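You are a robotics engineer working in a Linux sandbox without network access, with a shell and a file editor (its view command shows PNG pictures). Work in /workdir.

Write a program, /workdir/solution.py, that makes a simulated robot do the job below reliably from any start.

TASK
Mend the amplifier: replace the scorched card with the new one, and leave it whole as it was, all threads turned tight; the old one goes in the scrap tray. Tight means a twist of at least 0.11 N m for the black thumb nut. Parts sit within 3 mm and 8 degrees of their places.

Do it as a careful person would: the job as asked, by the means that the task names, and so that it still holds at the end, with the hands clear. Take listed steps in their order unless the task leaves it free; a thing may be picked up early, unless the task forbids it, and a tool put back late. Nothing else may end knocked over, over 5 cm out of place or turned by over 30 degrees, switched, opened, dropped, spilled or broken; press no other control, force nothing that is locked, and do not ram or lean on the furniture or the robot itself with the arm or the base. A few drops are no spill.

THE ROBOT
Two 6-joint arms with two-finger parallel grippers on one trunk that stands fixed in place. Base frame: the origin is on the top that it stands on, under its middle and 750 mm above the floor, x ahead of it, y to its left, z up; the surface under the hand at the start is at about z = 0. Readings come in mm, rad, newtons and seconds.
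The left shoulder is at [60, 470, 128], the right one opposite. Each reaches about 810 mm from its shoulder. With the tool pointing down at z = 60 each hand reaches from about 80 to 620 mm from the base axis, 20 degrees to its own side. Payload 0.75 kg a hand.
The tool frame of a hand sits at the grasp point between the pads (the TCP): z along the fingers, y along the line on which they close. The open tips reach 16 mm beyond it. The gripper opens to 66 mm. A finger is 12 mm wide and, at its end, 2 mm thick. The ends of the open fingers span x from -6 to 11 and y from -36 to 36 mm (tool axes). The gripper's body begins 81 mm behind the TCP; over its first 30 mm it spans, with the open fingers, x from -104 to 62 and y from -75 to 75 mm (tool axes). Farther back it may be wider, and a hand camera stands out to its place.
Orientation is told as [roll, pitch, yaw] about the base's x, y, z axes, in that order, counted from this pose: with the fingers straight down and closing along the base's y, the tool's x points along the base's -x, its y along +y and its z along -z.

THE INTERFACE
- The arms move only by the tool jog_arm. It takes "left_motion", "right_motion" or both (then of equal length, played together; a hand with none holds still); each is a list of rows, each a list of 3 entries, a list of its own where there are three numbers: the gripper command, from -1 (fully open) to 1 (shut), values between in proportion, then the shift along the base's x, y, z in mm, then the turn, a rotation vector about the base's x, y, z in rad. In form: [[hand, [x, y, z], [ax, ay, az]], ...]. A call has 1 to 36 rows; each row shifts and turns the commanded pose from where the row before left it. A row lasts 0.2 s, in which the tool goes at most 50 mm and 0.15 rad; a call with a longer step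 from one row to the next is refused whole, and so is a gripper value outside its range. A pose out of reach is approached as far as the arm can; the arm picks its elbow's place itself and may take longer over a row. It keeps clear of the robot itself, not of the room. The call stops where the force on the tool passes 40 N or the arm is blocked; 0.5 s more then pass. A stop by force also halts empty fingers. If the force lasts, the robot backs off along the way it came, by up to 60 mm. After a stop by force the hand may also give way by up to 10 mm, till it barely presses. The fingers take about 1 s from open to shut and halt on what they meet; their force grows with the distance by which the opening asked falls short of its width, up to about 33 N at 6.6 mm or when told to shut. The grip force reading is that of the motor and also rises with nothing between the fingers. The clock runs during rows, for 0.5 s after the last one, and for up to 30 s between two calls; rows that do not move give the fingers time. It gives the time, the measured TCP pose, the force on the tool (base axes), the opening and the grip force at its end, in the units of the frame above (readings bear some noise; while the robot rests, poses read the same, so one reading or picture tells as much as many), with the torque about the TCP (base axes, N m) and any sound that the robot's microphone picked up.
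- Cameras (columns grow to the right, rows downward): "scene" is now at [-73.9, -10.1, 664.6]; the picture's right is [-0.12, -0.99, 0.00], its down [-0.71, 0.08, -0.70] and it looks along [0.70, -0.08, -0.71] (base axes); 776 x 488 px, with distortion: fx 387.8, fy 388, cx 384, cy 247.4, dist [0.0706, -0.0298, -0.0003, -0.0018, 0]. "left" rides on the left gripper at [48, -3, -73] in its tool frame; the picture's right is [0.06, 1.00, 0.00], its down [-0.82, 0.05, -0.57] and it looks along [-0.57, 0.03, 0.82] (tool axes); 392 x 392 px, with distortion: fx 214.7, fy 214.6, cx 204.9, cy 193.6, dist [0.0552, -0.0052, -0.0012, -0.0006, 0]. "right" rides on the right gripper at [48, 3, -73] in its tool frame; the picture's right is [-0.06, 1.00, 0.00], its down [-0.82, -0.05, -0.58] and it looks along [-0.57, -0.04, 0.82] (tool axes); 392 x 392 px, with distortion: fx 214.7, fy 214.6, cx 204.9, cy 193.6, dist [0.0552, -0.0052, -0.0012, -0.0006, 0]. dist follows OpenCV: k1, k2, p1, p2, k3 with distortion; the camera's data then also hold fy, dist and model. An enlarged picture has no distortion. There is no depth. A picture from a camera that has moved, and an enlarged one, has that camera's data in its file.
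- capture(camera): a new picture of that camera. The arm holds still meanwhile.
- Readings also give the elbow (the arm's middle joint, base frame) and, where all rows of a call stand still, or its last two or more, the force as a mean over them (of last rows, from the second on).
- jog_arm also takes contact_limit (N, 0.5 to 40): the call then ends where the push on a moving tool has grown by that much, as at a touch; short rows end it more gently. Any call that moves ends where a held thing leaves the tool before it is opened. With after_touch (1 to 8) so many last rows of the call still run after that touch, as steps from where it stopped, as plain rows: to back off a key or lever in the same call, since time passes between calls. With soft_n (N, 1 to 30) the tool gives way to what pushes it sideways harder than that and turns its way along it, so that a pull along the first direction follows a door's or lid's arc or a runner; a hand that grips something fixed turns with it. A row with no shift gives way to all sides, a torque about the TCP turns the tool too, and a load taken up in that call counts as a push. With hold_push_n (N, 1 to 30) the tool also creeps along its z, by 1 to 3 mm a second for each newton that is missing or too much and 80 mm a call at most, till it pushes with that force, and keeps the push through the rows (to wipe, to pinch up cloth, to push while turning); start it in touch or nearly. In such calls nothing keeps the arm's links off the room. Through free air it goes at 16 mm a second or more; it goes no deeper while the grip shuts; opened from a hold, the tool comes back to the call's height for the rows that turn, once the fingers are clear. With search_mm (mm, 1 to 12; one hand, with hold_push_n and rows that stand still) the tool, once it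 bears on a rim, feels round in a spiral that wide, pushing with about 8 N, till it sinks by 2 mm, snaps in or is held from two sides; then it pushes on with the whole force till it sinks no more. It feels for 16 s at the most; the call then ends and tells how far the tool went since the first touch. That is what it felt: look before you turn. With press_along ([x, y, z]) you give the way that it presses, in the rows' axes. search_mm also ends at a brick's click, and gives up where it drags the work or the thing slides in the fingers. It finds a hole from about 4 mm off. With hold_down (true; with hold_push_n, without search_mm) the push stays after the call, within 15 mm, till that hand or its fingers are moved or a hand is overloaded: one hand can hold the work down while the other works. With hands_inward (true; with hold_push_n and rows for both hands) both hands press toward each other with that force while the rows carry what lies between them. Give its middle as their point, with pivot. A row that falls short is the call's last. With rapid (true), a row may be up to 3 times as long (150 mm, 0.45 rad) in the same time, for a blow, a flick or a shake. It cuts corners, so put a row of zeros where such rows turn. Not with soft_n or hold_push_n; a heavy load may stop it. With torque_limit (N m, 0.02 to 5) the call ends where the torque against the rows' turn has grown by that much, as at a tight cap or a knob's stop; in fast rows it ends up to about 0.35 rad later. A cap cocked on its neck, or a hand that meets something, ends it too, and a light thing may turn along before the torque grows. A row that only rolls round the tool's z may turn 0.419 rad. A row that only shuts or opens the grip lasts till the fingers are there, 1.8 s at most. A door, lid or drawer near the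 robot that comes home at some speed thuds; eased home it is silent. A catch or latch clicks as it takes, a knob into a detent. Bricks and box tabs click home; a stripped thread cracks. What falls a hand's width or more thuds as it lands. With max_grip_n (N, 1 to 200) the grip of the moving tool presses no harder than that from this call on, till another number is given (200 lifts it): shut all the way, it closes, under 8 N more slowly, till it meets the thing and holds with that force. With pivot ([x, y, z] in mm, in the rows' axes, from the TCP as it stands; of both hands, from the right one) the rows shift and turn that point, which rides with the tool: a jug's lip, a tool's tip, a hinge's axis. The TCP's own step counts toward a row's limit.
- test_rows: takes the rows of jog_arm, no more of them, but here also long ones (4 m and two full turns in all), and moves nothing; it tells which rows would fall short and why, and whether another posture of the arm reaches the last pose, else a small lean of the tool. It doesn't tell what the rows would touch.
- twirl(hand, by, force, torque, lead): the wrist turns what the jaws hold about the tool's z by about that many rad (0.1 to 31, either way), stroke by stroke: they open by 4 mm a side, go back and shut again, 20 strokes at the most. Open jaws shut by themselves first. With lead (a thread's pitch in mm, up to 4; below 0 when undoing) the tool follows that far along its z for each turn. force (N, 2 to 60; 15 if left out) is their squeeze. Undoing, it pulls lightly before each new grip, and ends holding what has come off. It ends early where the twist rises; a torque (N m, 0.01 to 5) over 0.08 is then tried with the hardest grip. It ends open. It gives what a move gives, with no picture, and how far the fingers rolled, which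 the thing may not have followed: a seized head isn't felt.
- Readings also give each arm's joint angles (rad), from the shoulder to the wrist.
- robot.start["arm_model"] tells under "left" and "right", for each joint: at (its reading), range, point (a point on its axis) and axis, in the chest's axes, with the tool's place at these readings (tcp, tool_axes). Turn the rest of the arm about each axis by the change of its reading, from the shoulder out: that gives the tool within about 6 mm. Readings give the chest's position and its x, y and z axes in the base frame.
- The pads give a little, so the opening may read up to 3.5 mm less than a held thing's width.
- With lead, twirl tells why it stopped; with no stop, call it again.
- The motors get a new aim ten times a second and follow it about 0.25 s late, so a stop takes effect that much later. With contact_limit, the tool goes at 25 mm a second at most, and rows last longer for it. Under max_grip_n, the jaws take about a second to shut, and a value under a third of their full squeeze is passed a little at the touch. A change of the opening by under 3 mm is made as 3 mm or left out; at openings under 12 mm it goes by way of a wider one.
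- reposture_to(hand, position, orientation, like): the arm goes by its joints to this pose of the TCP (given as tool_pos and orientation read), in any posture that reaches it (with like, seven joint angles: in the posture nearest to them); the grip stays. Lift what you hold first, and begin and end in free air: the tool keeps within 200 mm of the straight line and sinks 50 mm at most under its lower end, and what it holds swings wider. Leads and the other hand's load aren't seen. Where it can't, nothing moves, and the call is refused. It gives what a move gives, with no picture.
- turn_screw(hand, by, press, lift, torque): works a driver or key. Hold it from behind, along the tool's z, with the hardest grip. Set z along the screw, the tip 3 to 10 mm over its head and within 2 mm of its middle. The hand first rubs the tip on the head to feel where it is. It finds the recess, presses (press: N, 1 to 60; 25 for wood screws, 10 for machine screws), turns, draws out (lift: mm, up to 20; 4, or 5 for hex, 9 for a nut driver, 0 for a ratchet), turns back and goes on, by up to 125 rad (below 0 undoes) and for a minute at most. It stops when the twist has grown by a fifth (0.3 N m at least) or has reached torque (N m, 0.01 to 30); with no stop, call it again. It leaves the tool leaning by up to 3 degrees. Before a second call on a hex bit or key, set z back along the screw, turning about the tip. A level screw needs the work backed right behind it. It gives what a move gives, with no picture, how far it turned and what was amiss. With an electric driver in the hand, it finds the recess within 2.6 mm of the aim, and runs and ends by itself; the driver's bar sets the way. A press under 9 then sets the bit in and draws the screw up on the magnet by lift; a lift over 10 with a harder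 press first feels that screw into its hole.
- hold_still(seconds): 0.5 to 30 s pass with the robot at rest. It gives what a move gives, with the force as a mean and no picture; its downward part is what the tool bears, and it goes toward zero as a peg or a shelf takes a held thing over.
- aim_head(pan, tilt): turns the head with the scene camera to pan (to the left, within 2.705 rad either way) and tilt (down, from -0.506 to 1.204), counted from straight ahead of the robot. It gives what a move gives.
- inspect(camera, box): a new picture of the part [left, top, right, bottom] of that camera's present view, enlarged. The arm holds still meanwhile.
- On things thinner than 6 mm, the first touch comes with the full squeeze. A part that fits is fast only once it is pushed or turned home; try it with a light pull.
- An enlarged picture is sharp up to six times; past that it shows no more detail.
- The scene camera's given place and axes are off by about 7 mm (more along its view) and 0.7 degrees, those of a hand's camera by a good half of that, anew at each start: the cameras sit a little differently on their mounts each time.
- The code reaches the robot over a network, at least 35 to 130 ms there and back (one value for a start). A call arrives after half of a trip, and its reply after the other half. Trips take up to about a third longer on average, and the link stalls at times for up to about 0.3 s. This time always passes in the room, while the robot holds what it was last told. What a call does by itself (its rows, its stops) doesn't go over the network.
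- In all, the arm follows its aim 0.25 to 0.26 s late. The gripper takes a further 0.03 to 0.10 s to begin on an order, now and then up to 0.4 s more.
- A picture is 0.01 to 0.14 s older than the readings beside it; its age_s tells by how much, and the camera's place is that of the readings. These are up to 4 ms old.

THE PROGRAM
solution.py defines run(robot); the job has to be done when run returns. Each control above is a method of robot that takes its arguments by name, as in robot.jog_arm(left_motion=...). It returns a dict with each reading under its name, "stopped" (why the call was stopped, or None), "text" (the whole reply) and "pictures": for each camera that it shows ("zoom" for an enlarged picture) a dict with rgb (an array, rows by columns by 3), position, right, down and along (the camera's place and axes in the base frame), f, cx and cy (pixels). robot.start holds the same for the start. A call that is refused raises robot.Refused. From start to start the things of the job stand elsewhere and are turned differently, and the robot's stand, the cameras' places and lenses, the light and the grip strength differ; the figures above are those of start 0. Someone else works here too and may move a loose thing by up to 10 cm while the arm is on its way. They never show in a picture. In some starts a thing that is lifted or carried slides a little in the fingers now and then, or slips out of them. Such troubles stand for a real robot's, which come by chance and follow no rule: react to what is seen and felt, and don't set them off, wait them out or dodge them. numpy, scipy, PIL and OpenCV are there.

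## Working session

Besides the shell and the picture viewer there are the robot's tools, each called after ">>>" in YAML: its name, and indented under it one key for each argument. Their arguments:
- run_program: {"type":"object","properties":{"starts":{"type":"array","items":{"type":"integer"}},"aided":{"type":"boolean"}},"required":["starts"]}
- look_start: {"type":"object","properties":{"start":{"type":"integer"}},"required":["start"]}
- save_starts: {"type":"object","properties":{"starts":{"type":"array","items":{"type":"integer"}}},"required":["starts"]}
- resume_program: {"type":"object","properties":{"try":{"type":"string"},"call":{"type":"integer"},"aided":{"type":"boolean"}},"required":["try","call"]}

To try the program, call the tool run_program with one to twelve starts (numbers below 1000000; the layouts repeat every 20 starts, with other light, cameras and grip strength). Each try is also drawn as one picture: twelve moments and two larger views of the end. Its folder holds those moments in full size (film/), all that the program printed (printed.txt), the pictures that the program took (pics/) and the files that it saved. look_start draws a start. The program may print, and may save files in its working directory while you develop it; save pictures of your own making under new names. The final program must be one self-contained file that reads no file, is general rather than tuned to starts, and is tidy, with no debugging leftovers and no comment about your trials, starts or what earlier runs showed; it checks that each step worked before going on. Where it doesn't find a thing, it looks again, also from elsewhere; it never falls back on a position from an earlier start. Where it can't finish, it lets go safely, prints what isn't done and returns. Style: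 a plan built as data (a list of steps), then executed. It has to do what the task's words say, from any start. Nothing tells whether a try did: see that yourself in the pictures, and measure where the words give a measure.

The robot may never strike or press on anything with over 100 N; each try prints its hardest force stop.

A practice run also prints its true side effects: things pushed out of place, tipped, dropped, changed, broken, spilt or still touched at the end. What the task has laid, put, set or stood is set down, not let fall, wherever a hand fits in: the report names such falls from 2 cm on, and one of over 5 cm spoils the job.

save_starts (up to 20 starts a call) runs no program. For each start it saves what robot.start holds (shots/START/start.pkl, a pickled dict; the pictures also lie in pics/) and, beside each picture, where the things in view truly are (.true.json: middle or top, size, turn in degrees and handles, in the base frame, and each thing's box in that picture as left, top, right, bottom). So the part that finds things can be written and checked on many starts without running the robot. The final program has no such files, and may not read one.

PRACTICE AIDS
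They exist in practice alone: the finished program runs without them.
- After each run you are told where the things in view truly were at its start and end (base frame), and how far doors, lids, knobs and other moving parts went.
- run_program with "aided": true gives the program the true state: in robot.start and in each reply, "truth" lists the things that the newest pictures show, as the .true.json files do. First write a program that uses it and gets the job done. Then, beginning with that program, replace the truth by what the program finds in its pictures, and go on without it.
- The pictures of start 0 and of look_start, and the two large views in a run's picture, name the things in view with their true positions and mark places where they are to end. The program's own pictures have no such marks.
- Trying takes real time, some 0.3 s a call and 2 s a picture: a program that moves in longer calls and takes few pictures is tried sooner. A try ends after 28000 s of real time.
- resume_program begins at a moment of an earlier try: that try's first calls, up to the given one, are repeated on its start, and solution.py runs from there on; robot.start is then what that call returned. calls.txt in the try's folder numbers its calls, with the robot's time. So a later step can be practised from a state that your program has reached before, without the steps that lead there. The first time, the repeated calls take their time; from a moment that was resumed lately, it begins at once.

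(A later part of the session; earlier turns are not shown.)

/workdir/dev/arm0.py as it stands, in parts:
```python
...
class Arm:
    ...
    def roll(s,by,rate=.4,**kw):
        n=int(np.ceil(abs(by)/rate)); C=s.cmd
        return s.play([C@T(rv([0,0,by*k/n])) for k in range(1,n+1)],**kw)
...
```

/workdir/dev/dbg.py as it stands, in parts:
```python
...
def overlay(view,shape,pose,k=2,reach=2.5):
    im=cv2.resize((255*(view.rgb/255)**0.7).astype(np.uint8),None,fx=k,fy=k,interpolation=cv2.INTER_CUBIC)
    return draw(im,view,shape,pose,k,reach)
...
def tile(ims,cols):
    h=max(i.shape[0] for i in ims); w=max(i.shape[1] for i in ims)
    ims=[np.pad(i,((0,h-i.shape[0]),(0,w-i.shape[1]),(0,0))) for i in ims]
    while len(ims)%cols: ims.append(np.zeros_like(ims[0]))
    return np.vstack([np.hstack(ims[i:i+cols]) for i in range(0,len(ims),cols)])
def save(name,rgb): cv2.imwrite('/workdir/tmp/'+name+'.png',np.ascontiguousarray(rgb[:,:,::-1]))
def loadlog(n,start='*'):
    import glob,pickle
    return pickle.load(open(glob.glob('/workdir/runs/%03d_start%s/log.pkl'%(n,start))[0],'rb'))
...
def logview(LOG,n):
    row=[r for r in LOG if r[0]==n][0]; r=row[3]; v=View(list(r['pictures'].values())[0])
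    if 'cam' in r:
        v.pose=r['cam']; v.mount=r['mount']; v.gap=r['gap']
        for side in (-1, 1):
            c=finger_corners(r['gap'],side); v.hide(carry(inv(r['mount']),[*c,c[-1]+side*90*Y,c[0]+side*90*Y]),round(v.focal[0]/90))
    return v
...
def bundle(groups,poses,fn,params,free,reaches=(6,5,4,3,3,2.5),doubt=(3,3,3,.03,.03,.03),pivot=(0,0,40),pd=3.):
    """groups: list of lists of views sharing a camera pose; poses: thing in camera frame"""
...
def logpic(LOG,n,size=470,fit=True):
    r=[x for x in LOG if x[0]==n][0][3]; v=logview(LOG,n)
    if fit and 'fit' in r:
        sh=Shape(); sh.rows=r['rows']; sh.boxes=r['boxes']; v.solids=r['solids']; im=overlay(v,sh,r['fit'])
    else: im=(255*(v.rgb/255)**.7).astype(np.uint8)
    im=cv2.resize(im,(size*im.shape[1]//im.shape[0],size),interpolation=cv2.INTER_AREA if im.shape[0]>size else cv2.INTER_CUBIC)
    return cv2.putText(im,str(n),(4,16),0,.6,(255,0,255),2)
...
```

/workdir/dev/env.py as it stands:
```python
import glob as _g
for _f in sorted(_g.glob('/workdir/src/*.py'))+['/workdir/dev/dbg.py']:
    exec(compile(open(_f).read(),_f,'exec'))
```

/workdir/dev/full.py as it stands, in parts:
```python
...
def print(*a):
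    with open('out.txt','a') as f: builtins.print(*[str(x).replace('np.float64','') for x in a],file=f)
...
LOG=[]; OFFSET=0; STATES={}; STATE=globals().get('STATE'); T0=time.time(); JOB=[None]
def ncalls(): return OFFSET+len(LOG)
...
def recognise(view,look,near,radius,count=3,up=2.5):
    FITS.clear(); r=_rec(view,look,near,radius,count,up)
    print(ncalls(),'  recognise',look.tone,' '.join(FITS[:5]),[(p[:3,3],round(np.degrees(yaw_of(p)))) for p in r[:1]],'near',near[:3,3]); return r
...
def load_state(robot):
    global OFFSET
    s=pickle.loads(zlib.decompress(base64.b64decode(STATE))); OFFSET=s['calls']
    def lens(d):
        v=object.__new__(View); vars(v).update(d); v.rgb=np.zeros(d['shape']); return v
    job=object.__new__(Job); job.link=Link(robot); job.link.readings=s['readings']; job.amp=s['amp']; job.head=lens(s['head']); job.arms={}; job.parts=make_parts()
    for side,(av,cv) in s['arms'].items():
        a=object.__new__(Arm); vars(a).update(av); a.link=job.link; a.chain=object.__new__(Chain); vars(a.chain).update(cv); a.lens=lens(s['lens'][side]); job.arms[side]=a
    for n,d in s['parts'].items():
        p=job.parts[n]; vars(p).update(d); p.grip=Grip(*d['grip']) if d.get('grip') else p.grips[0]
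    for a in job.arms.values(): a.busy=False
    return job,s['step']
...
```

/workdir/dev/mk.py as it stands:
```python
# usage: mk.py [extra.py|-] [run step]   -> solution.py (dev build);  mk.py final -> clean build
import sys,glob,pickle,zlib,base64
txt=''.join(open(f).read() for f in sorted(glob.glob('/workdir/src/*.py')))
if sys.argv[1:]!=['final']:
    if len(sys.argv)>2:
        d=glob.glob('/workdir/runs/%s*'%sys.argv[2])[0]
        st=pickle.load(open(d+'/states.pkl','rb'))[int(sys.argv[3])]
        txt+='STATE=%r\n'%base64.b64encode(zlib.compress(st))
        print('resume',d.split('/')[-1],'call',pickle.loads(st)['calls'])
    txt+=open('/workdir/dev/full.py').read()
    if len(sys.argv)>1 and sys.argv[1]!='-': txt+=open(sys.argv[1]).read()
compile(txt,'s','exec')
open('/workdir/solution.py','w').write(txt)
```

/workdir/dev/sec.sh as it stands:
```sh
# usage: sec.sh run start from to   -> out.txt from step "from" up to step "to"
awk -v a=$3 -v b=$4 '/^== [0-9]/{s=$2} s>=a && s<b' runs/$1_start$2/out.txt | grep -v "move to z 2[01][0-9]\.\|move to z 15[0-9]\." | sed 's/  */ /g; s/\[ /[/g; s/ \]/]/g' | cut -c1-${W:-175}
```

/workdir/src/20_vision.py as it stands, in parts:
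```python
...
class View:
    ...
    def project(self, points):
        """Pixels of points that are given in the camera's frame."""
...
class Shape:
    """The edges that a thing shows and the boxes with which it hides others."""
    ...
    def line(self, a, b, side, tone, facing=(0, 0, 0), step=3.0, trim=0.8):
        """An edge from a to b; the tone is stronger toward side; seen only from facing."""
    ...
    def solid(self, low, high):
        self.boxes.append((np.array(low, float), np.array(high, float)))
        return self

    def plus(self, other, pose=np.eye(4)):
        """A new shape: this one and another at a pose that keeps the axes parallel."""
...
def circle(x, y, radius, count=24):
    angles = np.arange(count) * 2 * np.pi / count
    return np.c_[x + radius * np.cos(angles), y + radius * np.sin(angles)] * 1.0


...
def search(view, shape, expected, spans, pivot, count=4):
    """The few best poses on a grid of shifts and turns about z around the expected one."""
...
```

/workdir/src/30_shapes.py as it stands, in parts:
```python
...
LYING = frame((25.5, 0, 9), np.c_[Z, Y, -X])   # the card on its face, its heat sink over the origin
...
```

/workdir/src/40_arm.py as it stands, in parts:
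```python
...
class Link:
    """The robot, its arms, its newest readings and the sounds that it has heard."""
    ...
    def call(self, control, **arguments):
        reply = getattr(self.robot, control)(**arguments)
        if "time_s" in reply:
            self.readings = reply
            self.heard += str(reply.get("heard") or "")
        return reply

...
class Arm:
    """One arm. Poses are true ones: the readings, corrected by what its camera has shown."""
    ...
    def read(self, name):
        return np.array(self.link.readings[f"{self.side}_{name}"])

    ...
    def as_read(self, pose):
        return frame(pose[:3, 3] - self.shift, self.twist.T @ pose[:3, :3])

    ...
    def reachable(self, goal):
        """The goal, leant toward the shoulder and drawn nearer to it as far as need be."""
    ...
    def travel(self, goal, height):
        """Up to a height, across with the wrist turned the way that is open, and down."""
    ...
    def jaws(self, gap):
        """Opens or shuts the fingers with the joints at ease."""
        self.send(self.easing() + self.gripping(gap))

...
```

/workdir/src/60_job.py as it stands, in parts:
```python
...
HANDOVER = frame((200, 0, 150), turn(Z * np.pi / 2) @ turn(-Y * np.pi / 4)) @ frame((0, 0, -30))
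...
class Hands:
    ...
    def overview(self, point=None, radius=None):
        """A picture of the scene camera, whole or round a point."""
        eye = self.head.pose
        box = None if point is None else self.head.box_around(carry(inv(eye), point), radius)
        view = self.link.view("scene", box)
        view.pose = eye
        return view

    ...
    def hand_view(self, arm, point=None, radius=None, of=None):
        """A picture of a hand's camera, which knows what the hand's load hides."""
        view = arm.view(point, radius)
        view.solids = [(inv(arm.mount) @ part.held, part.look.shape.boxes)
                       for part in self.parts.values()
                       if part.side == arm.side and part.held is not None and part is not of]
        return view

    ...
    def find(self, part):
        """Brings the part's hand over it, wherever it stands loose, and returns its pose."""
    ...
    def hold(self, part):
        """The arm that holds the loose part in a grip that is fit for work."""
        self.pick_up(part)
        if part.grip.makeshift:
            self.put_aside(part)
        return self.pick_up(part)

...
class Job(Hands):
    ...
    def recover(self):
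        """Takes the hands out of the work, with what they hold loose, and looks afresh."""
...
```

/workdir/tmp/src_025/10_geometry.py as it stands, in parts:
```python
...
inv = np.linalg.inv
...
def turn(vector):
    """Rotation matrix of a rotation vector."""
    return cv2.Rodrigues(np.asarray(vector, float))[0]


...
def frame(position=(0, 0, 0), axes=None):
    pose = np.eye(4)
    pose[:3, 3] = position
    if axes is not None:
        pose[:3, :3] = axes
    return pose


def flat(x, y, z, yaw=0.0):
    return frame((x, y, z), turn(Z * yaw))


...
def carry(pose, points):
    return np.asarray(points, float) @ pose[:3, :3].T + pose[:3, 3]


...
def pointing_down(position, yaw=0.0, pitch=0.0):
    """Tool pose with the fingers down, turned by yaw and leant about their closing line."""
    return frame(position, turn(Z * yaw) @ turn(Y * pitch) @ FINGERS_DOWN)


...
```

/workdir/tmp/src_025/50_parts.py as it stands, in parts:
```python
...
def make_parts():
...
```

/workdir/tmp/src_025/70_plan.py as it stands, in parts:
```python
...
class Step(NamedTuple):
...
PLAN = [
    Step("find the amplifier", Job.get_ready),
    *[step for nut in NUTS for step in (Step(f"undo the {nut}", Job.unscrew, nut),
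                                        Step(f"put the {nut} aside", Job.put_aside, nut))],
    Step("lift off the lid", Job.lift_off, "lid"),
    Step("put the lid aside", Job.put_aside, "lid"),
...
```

```bash
cd /workdir && python3 - <<'EOF'
t=open('dev/full.py').read()
t=t.replace("job.link=Link(robot); job.link.readings=s['readings'];","job.link=object.__new__(Link); job.link.robot=robot; job.link.heard=''; job.link.readings=s['readings'];").replace("job.arms={};","job.arms=job.link.arms={};")
open('dev/full.py','w').write(t)
EOF
cat > dev/x2.py <<'EOF'
ATTEMPTS=1
def _card(job,name='new card'):
    job.link.call('hold_still',seconds=0.5); job.overview(); 
    T=LOG[-1][3].get('truth') or job.link.readings.get('truth',[])
    return [t for t in T if t['name']==name]
def _drop(job):
    rng=np.random.default_rng(int(abs(job.amp[0,3])*1000)); p=job.parts['lying card']
    for k in range(4):
        arm=job.hold(p); goal=HANDOVER@inv(p.held@LYING)
        glide=Arm.glide
        def g(self,rows):
            n=int(rng.integers(3,len(rows))); self.grip=-0.3
            rows=rows[:n]+[[-0.3,*r[1:]] for r in rows[n:]]; print('drop at row',n,'of',len(rows)); glide(self,rows)
        Arm.glide=g
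        try: arm.travel(goal,160)
        except Trouble as e: print(e)
        Arm.glide=glide; job.recover()
        T=_card(job); print('LANDED',T)
        if not T: return
        c=np.array(T[0]['centre'])
        job.overview(c,170)
        try: job.find(p); continue
        except Trouble as e: print(e)
def _look(job,c):
    arm=job.arms['left']; arm.jaws(52)
    for yaw in (0,1.3,-1.3):
        for z in (130,60,42):
            arm.travel(arm.reachable(pointing_down((c[0],c[1],c[2]-14+z),yaw)),130 if z==130 and yaw==0 else 0); job.hand_view(arm,c,111 if z==130 else 55); print(ncalls(),'look',yaw,z)
def _drop(job):
    rng=np.random.default_rng(int(abs(job.amp[0,3])*1000)); p=job.parts['lying card']
    for k in range(4):
        arm=job.hold(p); goal=HANDOVER@inv(p.held@LYING)
        glide=Arm.glide
        def g(self,rows):
            n=int(rng.integers(3,len(rows))); self.grip=-0.3
            rows=rows[:n]+[[-0.3,*r[1:]] for r in rows[n:]]; print('drop at row',n,'of',len(rows)); glide(self,rows)
        Arm.glide=g
        try: arm.travel(goal,160)
        except Trouble as e: print(str(e)[:60])
        Arm.glide=glide; job.recover()
        T=_card(job); print('LANDED',T)
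        if not T: return
        c=np.array(T[0]['centre']); job.overview(c,170); print(ncalls(),'scene')
        arm.travel(arm.reachable(pointing_down((c[0],c[1],130))),130); v=job.hand_view(arm,c,111)
        F=recognise(v,p.look,flat(c[0],c[1],c[2]-9),60)
        if not F or max(float(f.split('/')[1]) for f in FITS)<0.68: return _look(job,c)
        p.place=arm.as_read(F[0])
DEVPLAN=[PLAN[0],Step('drop',_drop)]
EOF
python3 dev/mk.py dev/x2.py
```

```text
(no output)
```

>>> run_program:
  starts: [0,3,5,12,15,16]
  aided: true

```text
start 0: the program ran to its end; ended at 52 s after 34 calls; force stops 0; side effects: none; picture: runs/026_start0/film.png
truly, at the start (base frame, mm): amplifier lid middle [340.0, 20.0, 76.0], turned -90.0 degrees; new card middle [509.0, 78.0, 9.0], turned 171.0 degrees; black thumb nut middle [289.0, 101.0, 73.0], turned -90.0 degrees; black thumb nut middle [391.0, 101.0, 73.0], turned -90.0 degrees; black thumb nut middle [289.0, -61.0, 73.0], turned -90.0 degrees; black thumb nut middle [391.0, -61.0, 73.0], turned -90.0 degrees; scrap top [390.0, -250.0, 9.0], turned -90.0 degrees; bench amplifier middle [335.0, 20.0, 40.0], turned -90.0 degrees; repair tray middle [330.0, 20.0, 7.0], turned -90.0 degrees; scrap tray middle [390.0, -250.0, 16.0], turned -90.0 degrees; amplifier leaflet middle [596.0, -189.0, 133.0], turned -93.0 degrees; team t-shirt middle [602.0, 262.0, 44.0], its own corners (two of the hem, then the upper outer ends) [[509.0, 255.0, 3.0], [612.0, 281.0, 2.0], [521.0, 138.0, 12.0], [534.0, 322.0, 1.0]], the middle of its top edge [711.0, 231.0, 4.0], 12% lying open
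truly, at the end (base frame, mm): amplifier lid middle [340.0, 20.0, 76.0], turned -90.0 degrees; new card middle [535.0, 62.0, 9.0], turned 175.0 degrees; black thumb nut middle [289.0, 101.0, 73.0], turned -90.0 degrees; black thumb nut middle [391.0, 101.0, 73.0], turned -90.0 degrees; black thumb nut middle [289.0, -61.0, 73.0], turned -90.0 degrees; black thumb nut middle [391.0, -61.0, 73.0], turned -90.0 degrees; scrap top [390.0, -250.0, 9.0], turned -90.0 degrees; scrap tray middle [390.0, -250.0, 16.0], turned -90.0 degrees
GAVE UP at drop

start 3: the program ran to its end; ended at 125 s after 92 calls; force stops 0; side effects: none; picture: runs/026_start3/film.png
truly, at the start (base frame, mm): amplifier lid middle [340.0, 20.0, 76.0], turned -90.0 degrees; new card middle [430.0, 255.0, 14.0], turned 4.0 degrees; black thumb nut middle [289.0, 101.0, 73.0], turned -90.0 degrees; black thumb nut middle [391.0, 101.0, 73.0], turned -90.0 degrees; black thumb nut middle [289.0, -61.0, 73.0], turned -90.0 degrees; black thumb nut middle [391.0, -61.0, 73.0], turned -90.0 degrees; scrap top [390.0, -250.0, 9.0], turned -90.0 degrees; bench amplifier middle [335.0, 20.0, 40.0], turned -90.0 degrees; repair tray middle [330.0, 20.0, 7.0], turned -90.0 degrees; scrap tray middle [390.0, -250.0, 16.0], turned -90.0 degrees; amplifier leaflet middle [605.0, -137.0, 133.0], turned -86.0 degrees; team t-shirt middle [602.0, 262.0, 44.0], its own corners (two of the hem, then the upper outer ends) [[509.0, 255.0, 3.0], [612.0, 281.0, 2.0], [521.0, 138.0, 12.0], [534.0, 322.0, 1.0]], the middle of its top edge [711.0, 231.0, 4.0], 12% lying open
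truly, at the end (base frame, mm): amplifier lid middle [340.0, 20.0, 76.0], turned -90.0 degrees; new card middle [226.0, -47.0, 14.0], turned -40.0 degrees; black thumb nut middle [289.0, 101.0, 73.0], turned -90.0 degrees; black thumb nut middle [391.0, 101.0, 73.0], turned -90.0 degrees; black thumb nut middle [391.0, -61.0, 73.0], turned -90.0 degrees; scrap top [390.0, -250.0, 9.0], turned -90.0 degrees; repair tray middle [330.0, 20.0, 7.0], turned -90.0 degrees; bench amplifier middle [335.0, 20.0, 40.0], turned -90.0 degrees; scrap tray middle [390.0, -250.0, 16.0], turned -90.0 degrees; amplifier leaflet middle [605.0, -137.0, 133.0], turned -86.0 degrees

start 5: the program ran to its end; ended at 94 s after 66 calls; force stops 0; side effects: none; picture: runs/026_start5/film.png
truly, at the start (base frame, mm): amplifier lid middle [340.0, 20.0, 76.0], turned -90.0 degrees; new card middle [315.0, 237.0, 14.0], turned -171.0 degrees; black thumb nut middle [289.0, 101.0, 73.0], turned -90.0 degrees; black thumb nut middle [391.0, 101.0, 73.0], turned -90.0 degrees; black thumb nut middle [289.0, -61.0, 73.0], turned -90.0 degrees; black thumb nut middle [391.0, -61.0, 73.0], turned -90.0 degrees; scrap top [390.0, -250.0, 9.0], turned -90.0 degrees; bench amplifier middle [335.0, 20.0, 40.0], turned -90.0 degrees; scrap tray middle [390.0, -250.0, 16.0], turned -90.0 degrees; repair tray middle [330.0, 20.0, 7.0], turned -90.0 degrees; amplifier leaflet middle [597.0, -117.0, 133.0], turned -86.0 degrees; team t-shirt middle [602.0, 262.0, 44.0], its own corners (two of the hem, then the upper outer ends) [[509.0, 255.0, 3.0], [612.0, 281.0, 2.0], [521.0, 138.0, 12.0], [534.0, 322.0, 1.0]], the middle of its top edge [711.0, 231.0, 4.0], 12% lying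 open
truly, at the end (base frame, mm): amplifier lid middle [340.0, 20.0, 76.0], turned -90.0 degrees; new card middle [227.0, -9.0, 14.0], turned -75.0 degrees; black thumb nut middle [289.0, 101.0, 73.0], turned -90.0 degrees; black thumb nut middle [391.0, 101.0, 73.0], turned -90.0 degrees; black thumb nut middle [289.0, -61.0, 73.0], turned -90.0 degrees; black thumb nut middle [391.0, -61.0, 73.0], turned -90.0 degrees; scrap top [390.0, -250.0, 9.0], turned -90.0 degrees; scrap tray middle [390.0, -250.0, 16.0], turned -90.0 degrees; team t-shirt middle [602.0, 262.0, 44.0], its own corners (two of the hem, then the upper outer ends) [[509.0, 255.0, 3.0], [612.0, 281.0, 2.0], [521.0, 138.0, 12.0], [534.0, 322.0, 1.0]], the middle of its top edge [711.0, 231.0, 4.0], 12% lying open
GAVE UP at drop

start 12: the program ran to its end; ended at 83 s after 66 calls; force stops 0; side effects: none; picture: runs/026_start12/film.png
truly, at the start (base frame, mm): amplifier lid middle [340.0, 20.0, 76.0], turned -90.0 degrees; new card middle [398.0, 153.0, 14.0], turned 157.0 degrees; black thumb nut middle [289.0, 101.0, 73.0], turned -90.0 degrees; black thumb nut middle [391.0, 101.0, 73.0], turned -90.0 degrees; black thumb nut middle [289.0, -61.0, 73.0], turned -90.0 degrees; black thumb nut middle [391.0, -61.0, 73.0], turned -90.0 degrees; scrap top [390.0, -250.0, 9.0], turned -90.0 degrees; bench amplifier middle [335.0, 20.0, 40.0], turned -90.0 degrees; repair tray middle [330.0, 20.0, 7.0], turned -90.0 degrees; scrap tray middle [390.0, -250.0, 16.0], turned -90.0 degrees; amplifier leaflet middle [590.0, -245.0, 133.0], turned -88.0 degrees; team t-shirt middle [602.0, 262.0, 44.0], its own corners (two of the hem, then the upper outer ends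) [[509.0, 255.0, 3.0], [612.0, 281.0, 2.0], [521.0, 138.0, 12.0], [534.0, 322.0, 1.0]], the middle of its top edge [711.0, 231.0, 4.0], 12% lying open
truly, at the end (base frame, mm): amplifier lid middle [340.0, 20.0, 76.0], turned -90.0 degrees; new card middle [282.0, 53.0, 75.0], turned -25.0 degrees; black thumb nut middle [289.0, 101.0, 73.0], turned -90.0 degrees; black thumb nut middle [391.0, 101.0, 73.0], turned -90.0 degrees; black thumb nut middle [289.0, -61.0, 73.0], turned -90.0 degrees; black thumb nut middle [391.0, -61.0, 73.0], turned -90.0 degrees; scrap top [390.0, -250.0, 9.0], turned -90.0 degrees; bench amplifier middle [335.0, 20.0, 40.0], turned -90.0 degrees; repair tray middle [330.0, 20.0, 7.0], turned -90.0 degrees; scrap tray middle [390.0, -250.0, 16.0], turned -90.0 degrees; team t-shirt middle [602.0, 262.0, 44.0], its own corners (two of the hem, then the upper outer ends) [[509.0, 255.0, 3.0], [612.0, 281.0, 2.0], [521.0, 138.0, 12.0], [534.0, 322.0, 1.0]], the middle of its top edge [711.0, 231.0, 4.0], 12% lying open; amplifier leaflet middle [590.0, -245.0, 133.0], turned -88.0 degrees

start 15: the program ran to its end; ended at 159 s after 103 calls; force stops 0; side effects: none; picture: runs/026_start15/film.png
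truly, at the start (base frame, mm): amplifier lid middle [340.0, 20.0, 76.0], turned -90.0 degrees; new card middle [436.0, 83.0, 14.0], turned 107.0 degrees; black thumb nut middle [289.0, 101.0, 73.0], turned -90.0 degrees; black thumb nut middle [391.0, 101.0, 73.0], turned -90.0 degrees; black thumb nut middle [289.0, -61.0, 73.0], turned -90.0 degrees; black thumb nut middle [391.0, -61.0, 73.0], turned -90.0 degrees; scrap top [390.0, -250.0, 9.0], turned -90.0 degrees; bench amplifier middle [335.0, 20.0, 40.0], turned -90.0 degrees; repair tray middle [330.0, 20.0, 7.0], turned -90.0 degrees; scrap tray middle [390.0, -250.0, 16.0], turned -90.0 degrees; amplifier leaflet middle [602.0, -135.0, 133.0], turned -92.0 degrees; team t-shirt middle [602.0, 262.0, 44.0], its own corners (two of the hem, then the upper outer ends) [[509.0, 255.0, 3.0], [612.0, 281.0, 2.0], [521.0, 138.0, 12.0], [534.0, 322.0, 1.0]], the middle of its top edge [711.0, 231.0, 4.0], 12% lying open
truly, at the end (base frame, mm): amplifier lid middle [340.0, 20.0, 76.0], turned -90.0 degrees; new card middle [485.0, 179.0, 14.0], turned -138.0 degrees; black thumb nut middle [289.0, 101.0, 73.0], turned -90.0 degrees; black thumb nut middle [391.0, 101.0, 73.0], turned -90.0 degrees; black thumb nut middle [289.0, -61.0, 73.0], turned -90.0 degrees; black thumb nut middle [391.0, -61.0, 73.0], turned -90.0 degrees; scrap top [390.0, -250.0, 9.0], turned -90.0 degrees; scrap tray middle [390.0, -250.0, 16.0], turned -90.0 degrees
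GAVE UP at drop

start 16: the program ran to its end; ended at 79 s after 64 calls; force stops 0; side effects: none; picture: runs/026_start16/film.png
truly, at the start (base frame, mm): amplifier lid middle [340.0, 20.0, 76.0], turned -90.0 degrees; new card middle [376.0, 220.0, 15.0], turned -79.0 degrees; black thumb nut middle [289.0, 101.0, 73.0], turned -90.0 degrees; black thumb nut middle [391.0, 101.0, 73.0], turned -90.0 degrees; black thumb nut middle [289.0, -61.0, 73.0], turned -90.0 degrees; black thumb nut middle [391.0, -61.0, 73.0], turned -90.0 degrees; scrap top [390.0, -250.0, 9.0], turned -90.0 degrees; bench amplifier middle [335.0, 20.0, 40.0], turned -90.0 degrees; repair tray middle [330.0, 20.0, 7.0], turned -90.0 degrees; scrap tray middle [390.0, -250.0, 16.0], turned -90.0 degrees; amplifier leaflet middle [589.0, -139.0, 133.0], turned -92.0 degrees; team t-shirt middle [602.0, 262.0, 44.0], its own corners (two of the hem, then the upper outer ends) [[509.0, 255.0, 3.0], [612.0, 281.0, 2.0], [521.0, 138.0, 12.0], [534.0, 322.0, 1.0]], the middle of its top edge [711.0, 231.0, 4.0], 12% lying open
truly, at the end (base frame, mm): amplifier lid middle [340.0, 20.0, 76.0], turned -90.0 degrees; new card middle [207.0, 77.0, 14.0], turned -115.0 degrees; black thumb nut middle [289.0, 101.0, 73.0], turned -90.0 degrees; black thumb nut middle [391.0, 101.0, 73.0], turned -90.0 degrees; black thumb nut middle [289.0, -61.0, 73.0], turned -90.0 degrees; black thumb nut middle [391.0, -61.0, 73.0], turned -90.0 degrees; scrap top [390.0, -250.0, 9.0], turned -90.0 degrees; repair tray middle [330.0, 20.0, 7.0], turned -90.0 degrees; bench amplifier middle [335.0, 20.0, 40.0], turned -90.0 degrees; scrap tray middle [390.0, -250.0, 16.0],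 turned -90.0 degrees; amplifier leaflet middle [589.0, -139.0, 133.0], turned -92.0 degrees
```

```bash
cd /workdir && for s in 0 3 5 12 15 16; do echo "--- $s"; grep -E "drop at|LANDED|Trouble|look|GAVE" runs/026_start$s/out.txt | sed "s/'name': 'new card', //; s/'size': \[66.0, 18.0, 38.0\], //" | cut -c1-170 | awk '/look/{printf "%s ",$1; next}{print}'; done; echo; W=200 bash dev/sec.sh 026 0 1 2; W=200 bash dev/sec.sh 026 15 1 2 | tail -12;  W=200 bash dev/sec.sh 026 5 1 2 | tail -12
```

```text
--- 0
Trouble while trying to drop: the lying card isn't seen where it should be
GAVE UP
--- 3
drop at row 10 of 13
LANDED [{'centre': [210.0, -13.0, 16.0], 'yaw': 135.0, 'tilt': 90, 'foot_top_z': [2.0, 31.0]}]
drop at row 14 of 21
LANDED [{'centre': [226.0, -47.0, 14.0], 'yaw': -40.0, 'tilt': 90, 'foot_top_z': [5.0, 23.0]}]
76 78 80 82 84 86 88 90 92 --- 5
drop at row 20 of 21
LANDED [{'centre': [231.0, -2.0, 14.0], 'yaw': -67.0, 'tilt': 90, 'foot_top_z': [5.0, 23.0]}]
Trouble while trying to drop: stopped in row 5 (left hand): the held thing left the tool; the commanded pose is now the measured one
GAVE UP
--- 12
drop at row 15 of 20
LANDED [{'centre': [282.0, 53.0, 75.0], 'yaw': -25.0, 'tilt': 90, 'foot_top_z': [66.0, 84.0]}]
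50 52 54 56 58 60 62 64 66 --- 15
drop at row 16 of 23
LANDED [{'centre': [487.0, 166.0, 14.0], 'yaw': -137.0, 'tilt': 90, 'foot_top_z': [-5.0, 33.0]}]
drop at row 3 of 14
LANDED [{'centre': [485.0, 179.0, 14.0], 'yaw': -138.0, 'tilt': 91, 'foot_top_z': [-6.0, 34.0]}]
Trouble while trying to drop: the lying card isn't seen where it should be
GAVE UP
--- 16
drop at row 12 of 16
LANDED [{'centre': [205.0, 76.0, 17.0], 'yaw': -122.0, 'tilt': 90, 'foot_top_z': [2.0, 32.0]}]
48 50 52 54 56 58 60 62 64 
== 1 drop | call 17 t 23 real 42
19 recognise striped 76/0.32 74/0.31 60/0.23 43/0.18 30/0.13 [] near [372.2 209.5 4.]
20 recognise striped 186/0.79 110/0.48 66/0.28 41/0.18 38/0.16 [(array([520.7, 83. , 2.5]), -99)] near [541.9 79. 4.]
22 recognise striped 186/0.65 185/0.65 42/0.18 15/0.07 7/0.06 [(array([517.5, 79.7, -0.5]), -100)] near [520.7 83. 2.5]
24 pick_up:lying card 33 0.15 [-0.9 8. 0.7 -7.5 0.9 2.7]
24 pick_up:lying card 20 0.07 [0. -8. 0.6 7.5 2.2 2.7]
Trouble while trying to drop: the lying card isn't seen where it should be
GAVE UP
26 move to z 78.2 l [520.2 101. 78.] q6 -1.95 gap 52.0 F [0.1 -1.1 -5.2]
34 relocate 254 0.46 [-8.1 -0. -0.1 0. -0.4 0.1]
34 relocate 514 0.93 [7.7 -0. -0.1 0. -0. -0.1]
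84 scene
86 recognise striped 165/0.70 156/0.66 37/0.16 [(array([497. , 172.9, -0.9]), 132)] near [485. 179. 5.]
89 recognise striped 140/0.59 112/0.47 86/0.36 29/0.17 30/0.13 [(array([496.9, 173.2, 6.2]), 131)] near [497. 172.9 -0.9]
91 pick_up:lying card 132 0.48 [-0.4 0.9 1.1 1.4 -3.1 0.7]
91 pick_up:lying card 70 0.31 [-0.7 -1. -1.2 -0. 4. 0.1]
93 pick_up:lying card 110 0.44 [0. -0. 0.1 0.1 -0. 0.1]
93 pick_up:lying card 65 0.30 [-0.5 -0.1 -1. 2.7 2.6 -0.7]
Trouble while trying to drop: the lying card isn't seen where it should be
GAVE UP
95 move to z 71.3 l [511.9 188.2 69.4] q6 -2.75 gap 51.8 F [-9.7 3.8 -4.2]
103 relocate 249 0.45 [-8.3 0.1 0.3 -0. -0.3 0.]
103 relocate 497 0.90 [7.9 0.1 0.1 -0. -0. 0.]
51 pick_up:lying card 178 0.65 [0.3 -0.7 1.9 0.4 -1.9 0.6]
51 pick_up:lying card 129 0.57 [-1.6 0.7 2.4 -0.7 4.3 0.6]
53 pick_up:lying card 192 0.79 [-0.7 0.1 0.5 0.1 -3.3 0.2]
53 pick_up:lying card 121 0.56 [-0.9 -0.1 0.5 -0. 3.2 0.1]
54 settle 1.3 l [213.8 -18.2 35.5] q6 -1.69 gap 51.9 F [-1.1 4.7 1.5]
55 grip l [214.2 -18.3 35.3] q6 -1.69 gap 30.9 F [-0.1 -1.7 0.4] est [211.1 -18.6 6.5] true [231. -3. 14.] y-67 t90
56 STOPPED stopped in row 5 (left hand): the held thing left the tool; the comman
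Trouble while trying to drop: stopped in row 5 (left hand): the held thing left the tool; the commanded pose is now the measured one
GAVE UP
58 move to z 86.7 l [214.8 -19.1 84.9] q6 -1.69 gap 36.0 F [0.4 -0.4 -5.2]
66 relocate 253 0.46 [-8.2 0. 0.1 0. -0.2 0.]
66 relocate 508 0.92 [8. -0. 0. -0. -0.1 -0.]
```

```bash
cd /workdir && cat > tmp/t1.py <<'EOF'
exec(open('/workdir/dev/env.py').read())
ims=[]
for s,ns in((3,(78,86,90)),(12,(52,58,66)),(16,(50,56,62)),(15,(86,91,93))):
    st,L=loadlog(26,s); ims+=[logpic(L,n,330,fit=False) for n in ns]
save('a',tile(ims,6))
EOF
python3 tmp/t1.py
```

```text
(no output)
```

View /workdir/tmp/a.png

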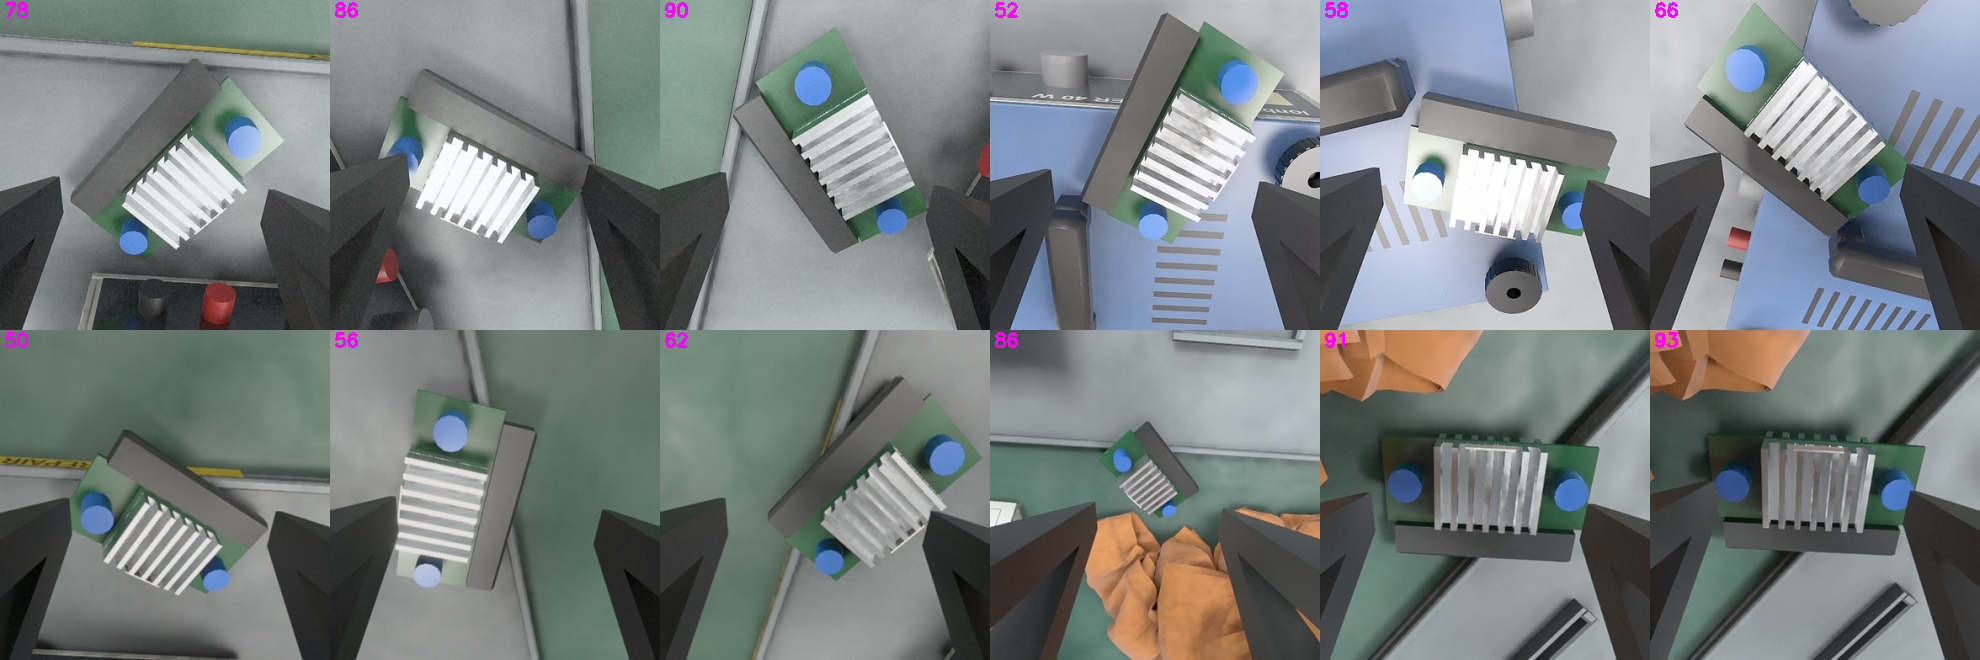

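```bash
cd /workdir && cat > tmp/t2.py <<'EOF'
exec(open('/workdir/dev/env.py').read())
FLIP=frame((0,0,18),turn(X*np.pi))
def front(cz=24.,cy=25.1,cr=4.5,cx=-8.3,px=-3.,pz=11.,py=30.1,bx=1.,by=33.2,bz=38.4,ex=-0.6,ez=-0.5,fw=1.,f0=13.,f1=38.):
    s=Shape().solid((2.5,-14,13.3),(8.4,14,37.7)).solid((1.2,-32,11.5),(2,32,37.5)).solid((-8.4,-15,13.3),(1,15,37.7))
    s.line((px,-30,pz),(px,30,pz),Z,'green',-X,2)
    s.line((ex,-28.5,ez),(ex,28.5,ez),-Z,'either',-X,1.2)
    for side in(-1,1):
        s.line((bx,side*17,bz),(bx,side*33,bz),-Z,'green',-X,2)
        s.line((bx,side*by,11),(bx,side*by,38),-side*Y,'green',-X,2)
        s.line((px,side*py,1.5),(px,side*py,10),side*Y,'either',-X,1.2)
        rim=circle(side*cy,cz,cr,16)
        for a,b in zip(rim,np.roll(rim,1,0)): s.line((cx,*a),(cx,*b),(0,*((side*cy,cz)-a)/cr),'blue',-X)
        s.solid((-8,side*25-3.5,20.5),(1,side*25+3.5,27.5))
    for y in range(-15,16,5):
        for side,end in((-1,f0),(1,f1)):
            s.line((-9,y+side*fw,13),(-9,y+side*fw,38),-side*Y,'light',-X,4,2)
            s.line((-9,y-.5,end),(-9,y+.5,end),-side*Z,'light',-X)
    return Shape().plus(s,FLIP@LYING)
look=make_parts()['lying card'].look._replace(shape=front())
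G=[];P=[]
for s,ns in((3,range(76,93,2)),(12,range(50,67,2)),(16,range(48,65,2))):
    st,L=loadlog(26,s)
    c=[t for t in L[-1][3]['truth'] if t['name']=='new card'][0]['centre']
    for n in ns:
        v=logview(L,n); F=[]; g0=is_good
        def is_good(f,l): F.append(f.share); return g0(f,l)
        r=recognise(v,look,flat(c[0],c[1],c[2]-9),50); is_good=g0
        print(s,n,round(F[0],2),end='; ')
        if r and v.focal[0]>300: G.append([v]); P.append(inv(v.pose)@r[0])
    print()
import inspect
params={k:p.default for k,p in inspect.signature(front).parameters.items()}
params,P=bundle(G,P,front,params,['cz','cy','cr','cx','px','pz','py','bx','by','bz','ex','ez','fw','f0','f1'],pivot=(0,0,15),reaches=(5,4,3,3,2.5))
save('a',tile([cv2.resize(overlay(G[i][0],front(**params),P[i]),(470,470)) for i in (1,5,11,20)],4))
EOF
python3 tmp/t2.py
```

```text
3 76 0.6; 3 78 0.61; 3 80 0.65; 3 82 0.53; 3 84 0.55; 3 86 0.58; 3 88 0.62; 3 90 0.61; 3 92 0.65; 
12 50 0.57; 12 52 0.55; 12 54 0.54; 12 56 0.5; 12 58 0.51; 12 60 0.52; 12 62 0.59; 12 64 0.63; 12 66 0.6; 
16 48 0.54; 16 50 0.54; 16 52 0.68; 16 54 0.59; 16 56 0.66; 16 58 0.66; 16 60 0.75; 16 62 0.36; 16 64 0.3; 
share 0.68 cz=25.84(0.54)  cy=25.01(0.03)  cr=5.11(0.01)  cx=-7.92(0.06)  px=-2.91(0.08)  pz=10.95(0.54)  py=30.04(0.04)  bx=1.33(0.09)  by=33.14(0.04)  bz=38.06(0.54)  ex=-0.24(0.12)  ez=-0.46(0.54)  fw=0.98(0.01)  f0=12.85(0.54)  f1=38.13(0.54)
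```

View /workdir/tmp/a.png

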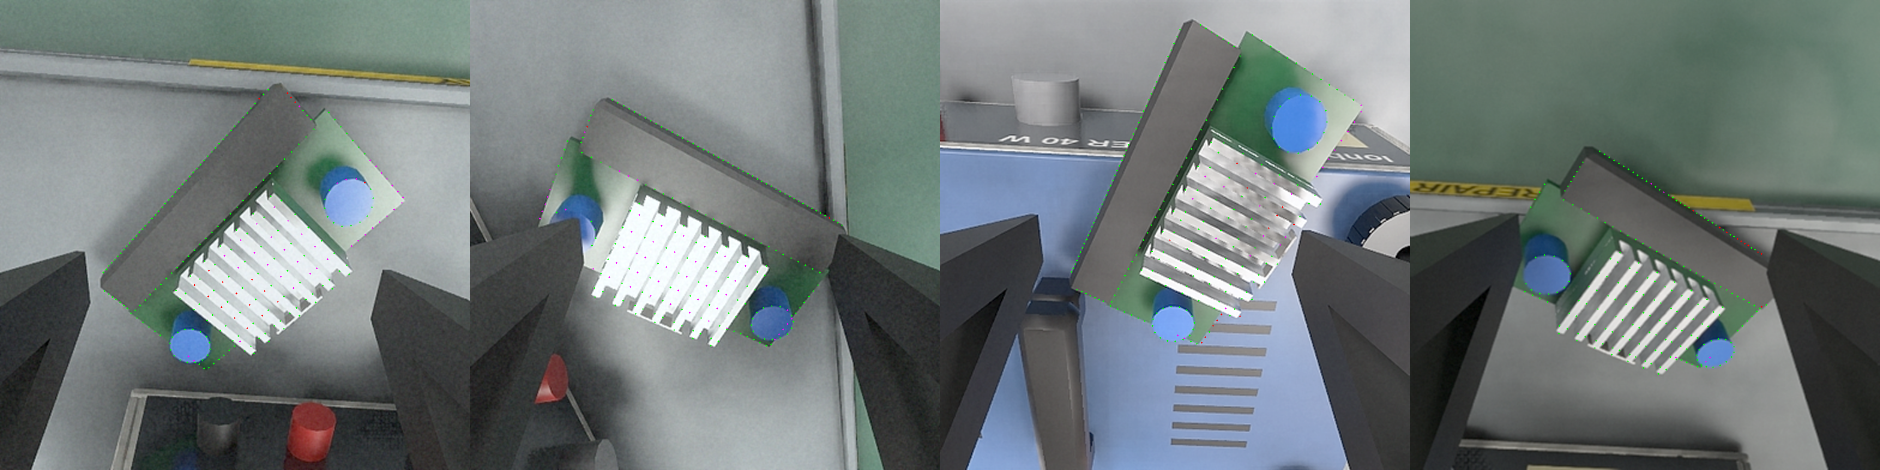

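```bash
cd /workdir && cat > tmp/t1.py <<'EOF'
exec(open('/workdir/dev/env.py').read())
import glob,re
ims=[]; OLD=[]
for d in sorted(glob.glob('/workdir/runs/02[45]_start*')):
    m=re.search(r'== 15 .*call (\d+)',open(d+'/out.txt').read())
    if not m: continue
    st,L=pickle.load(open(d+'/log.pkl','rb')); n=int(m.group(1)); row=[r for r in L if r[0]==n][0]
    if 'cam' not in row[3]: continue
    T=[t for t in row[3].get('truth',[]) if t['name']=='scorched card']
    if not T: continue
    OLD.append((row,T[0])); v=logview(L,n); p=v.project(carry(inv(v.pose),np.array(T[0]['centre']))).astype(int)
    im=(255*(v.rgb/255)**.7).astype(np.uint8)[max(p[1]-75,0):p[1]+75,max(p[0]-75,0):p[0]+75]; ims.append(cv2.resize(im,(235,235),interpolation=cv2.INTER_CUBIC))
pickle.dump(OLD,open('/workdir/tmp/old.pkl','wb')); print([t['tilt'] for r,t in OLD])
save('a',tile(ims[:16],8))
EOF
python3 tmp/t1.py
```

```text
[0, 90, 0, 0, 0, 0, 0, 1, 0, 0, 0, 0, 0, 0, 0, 0, 0, 0, 0, 90, 0]
```

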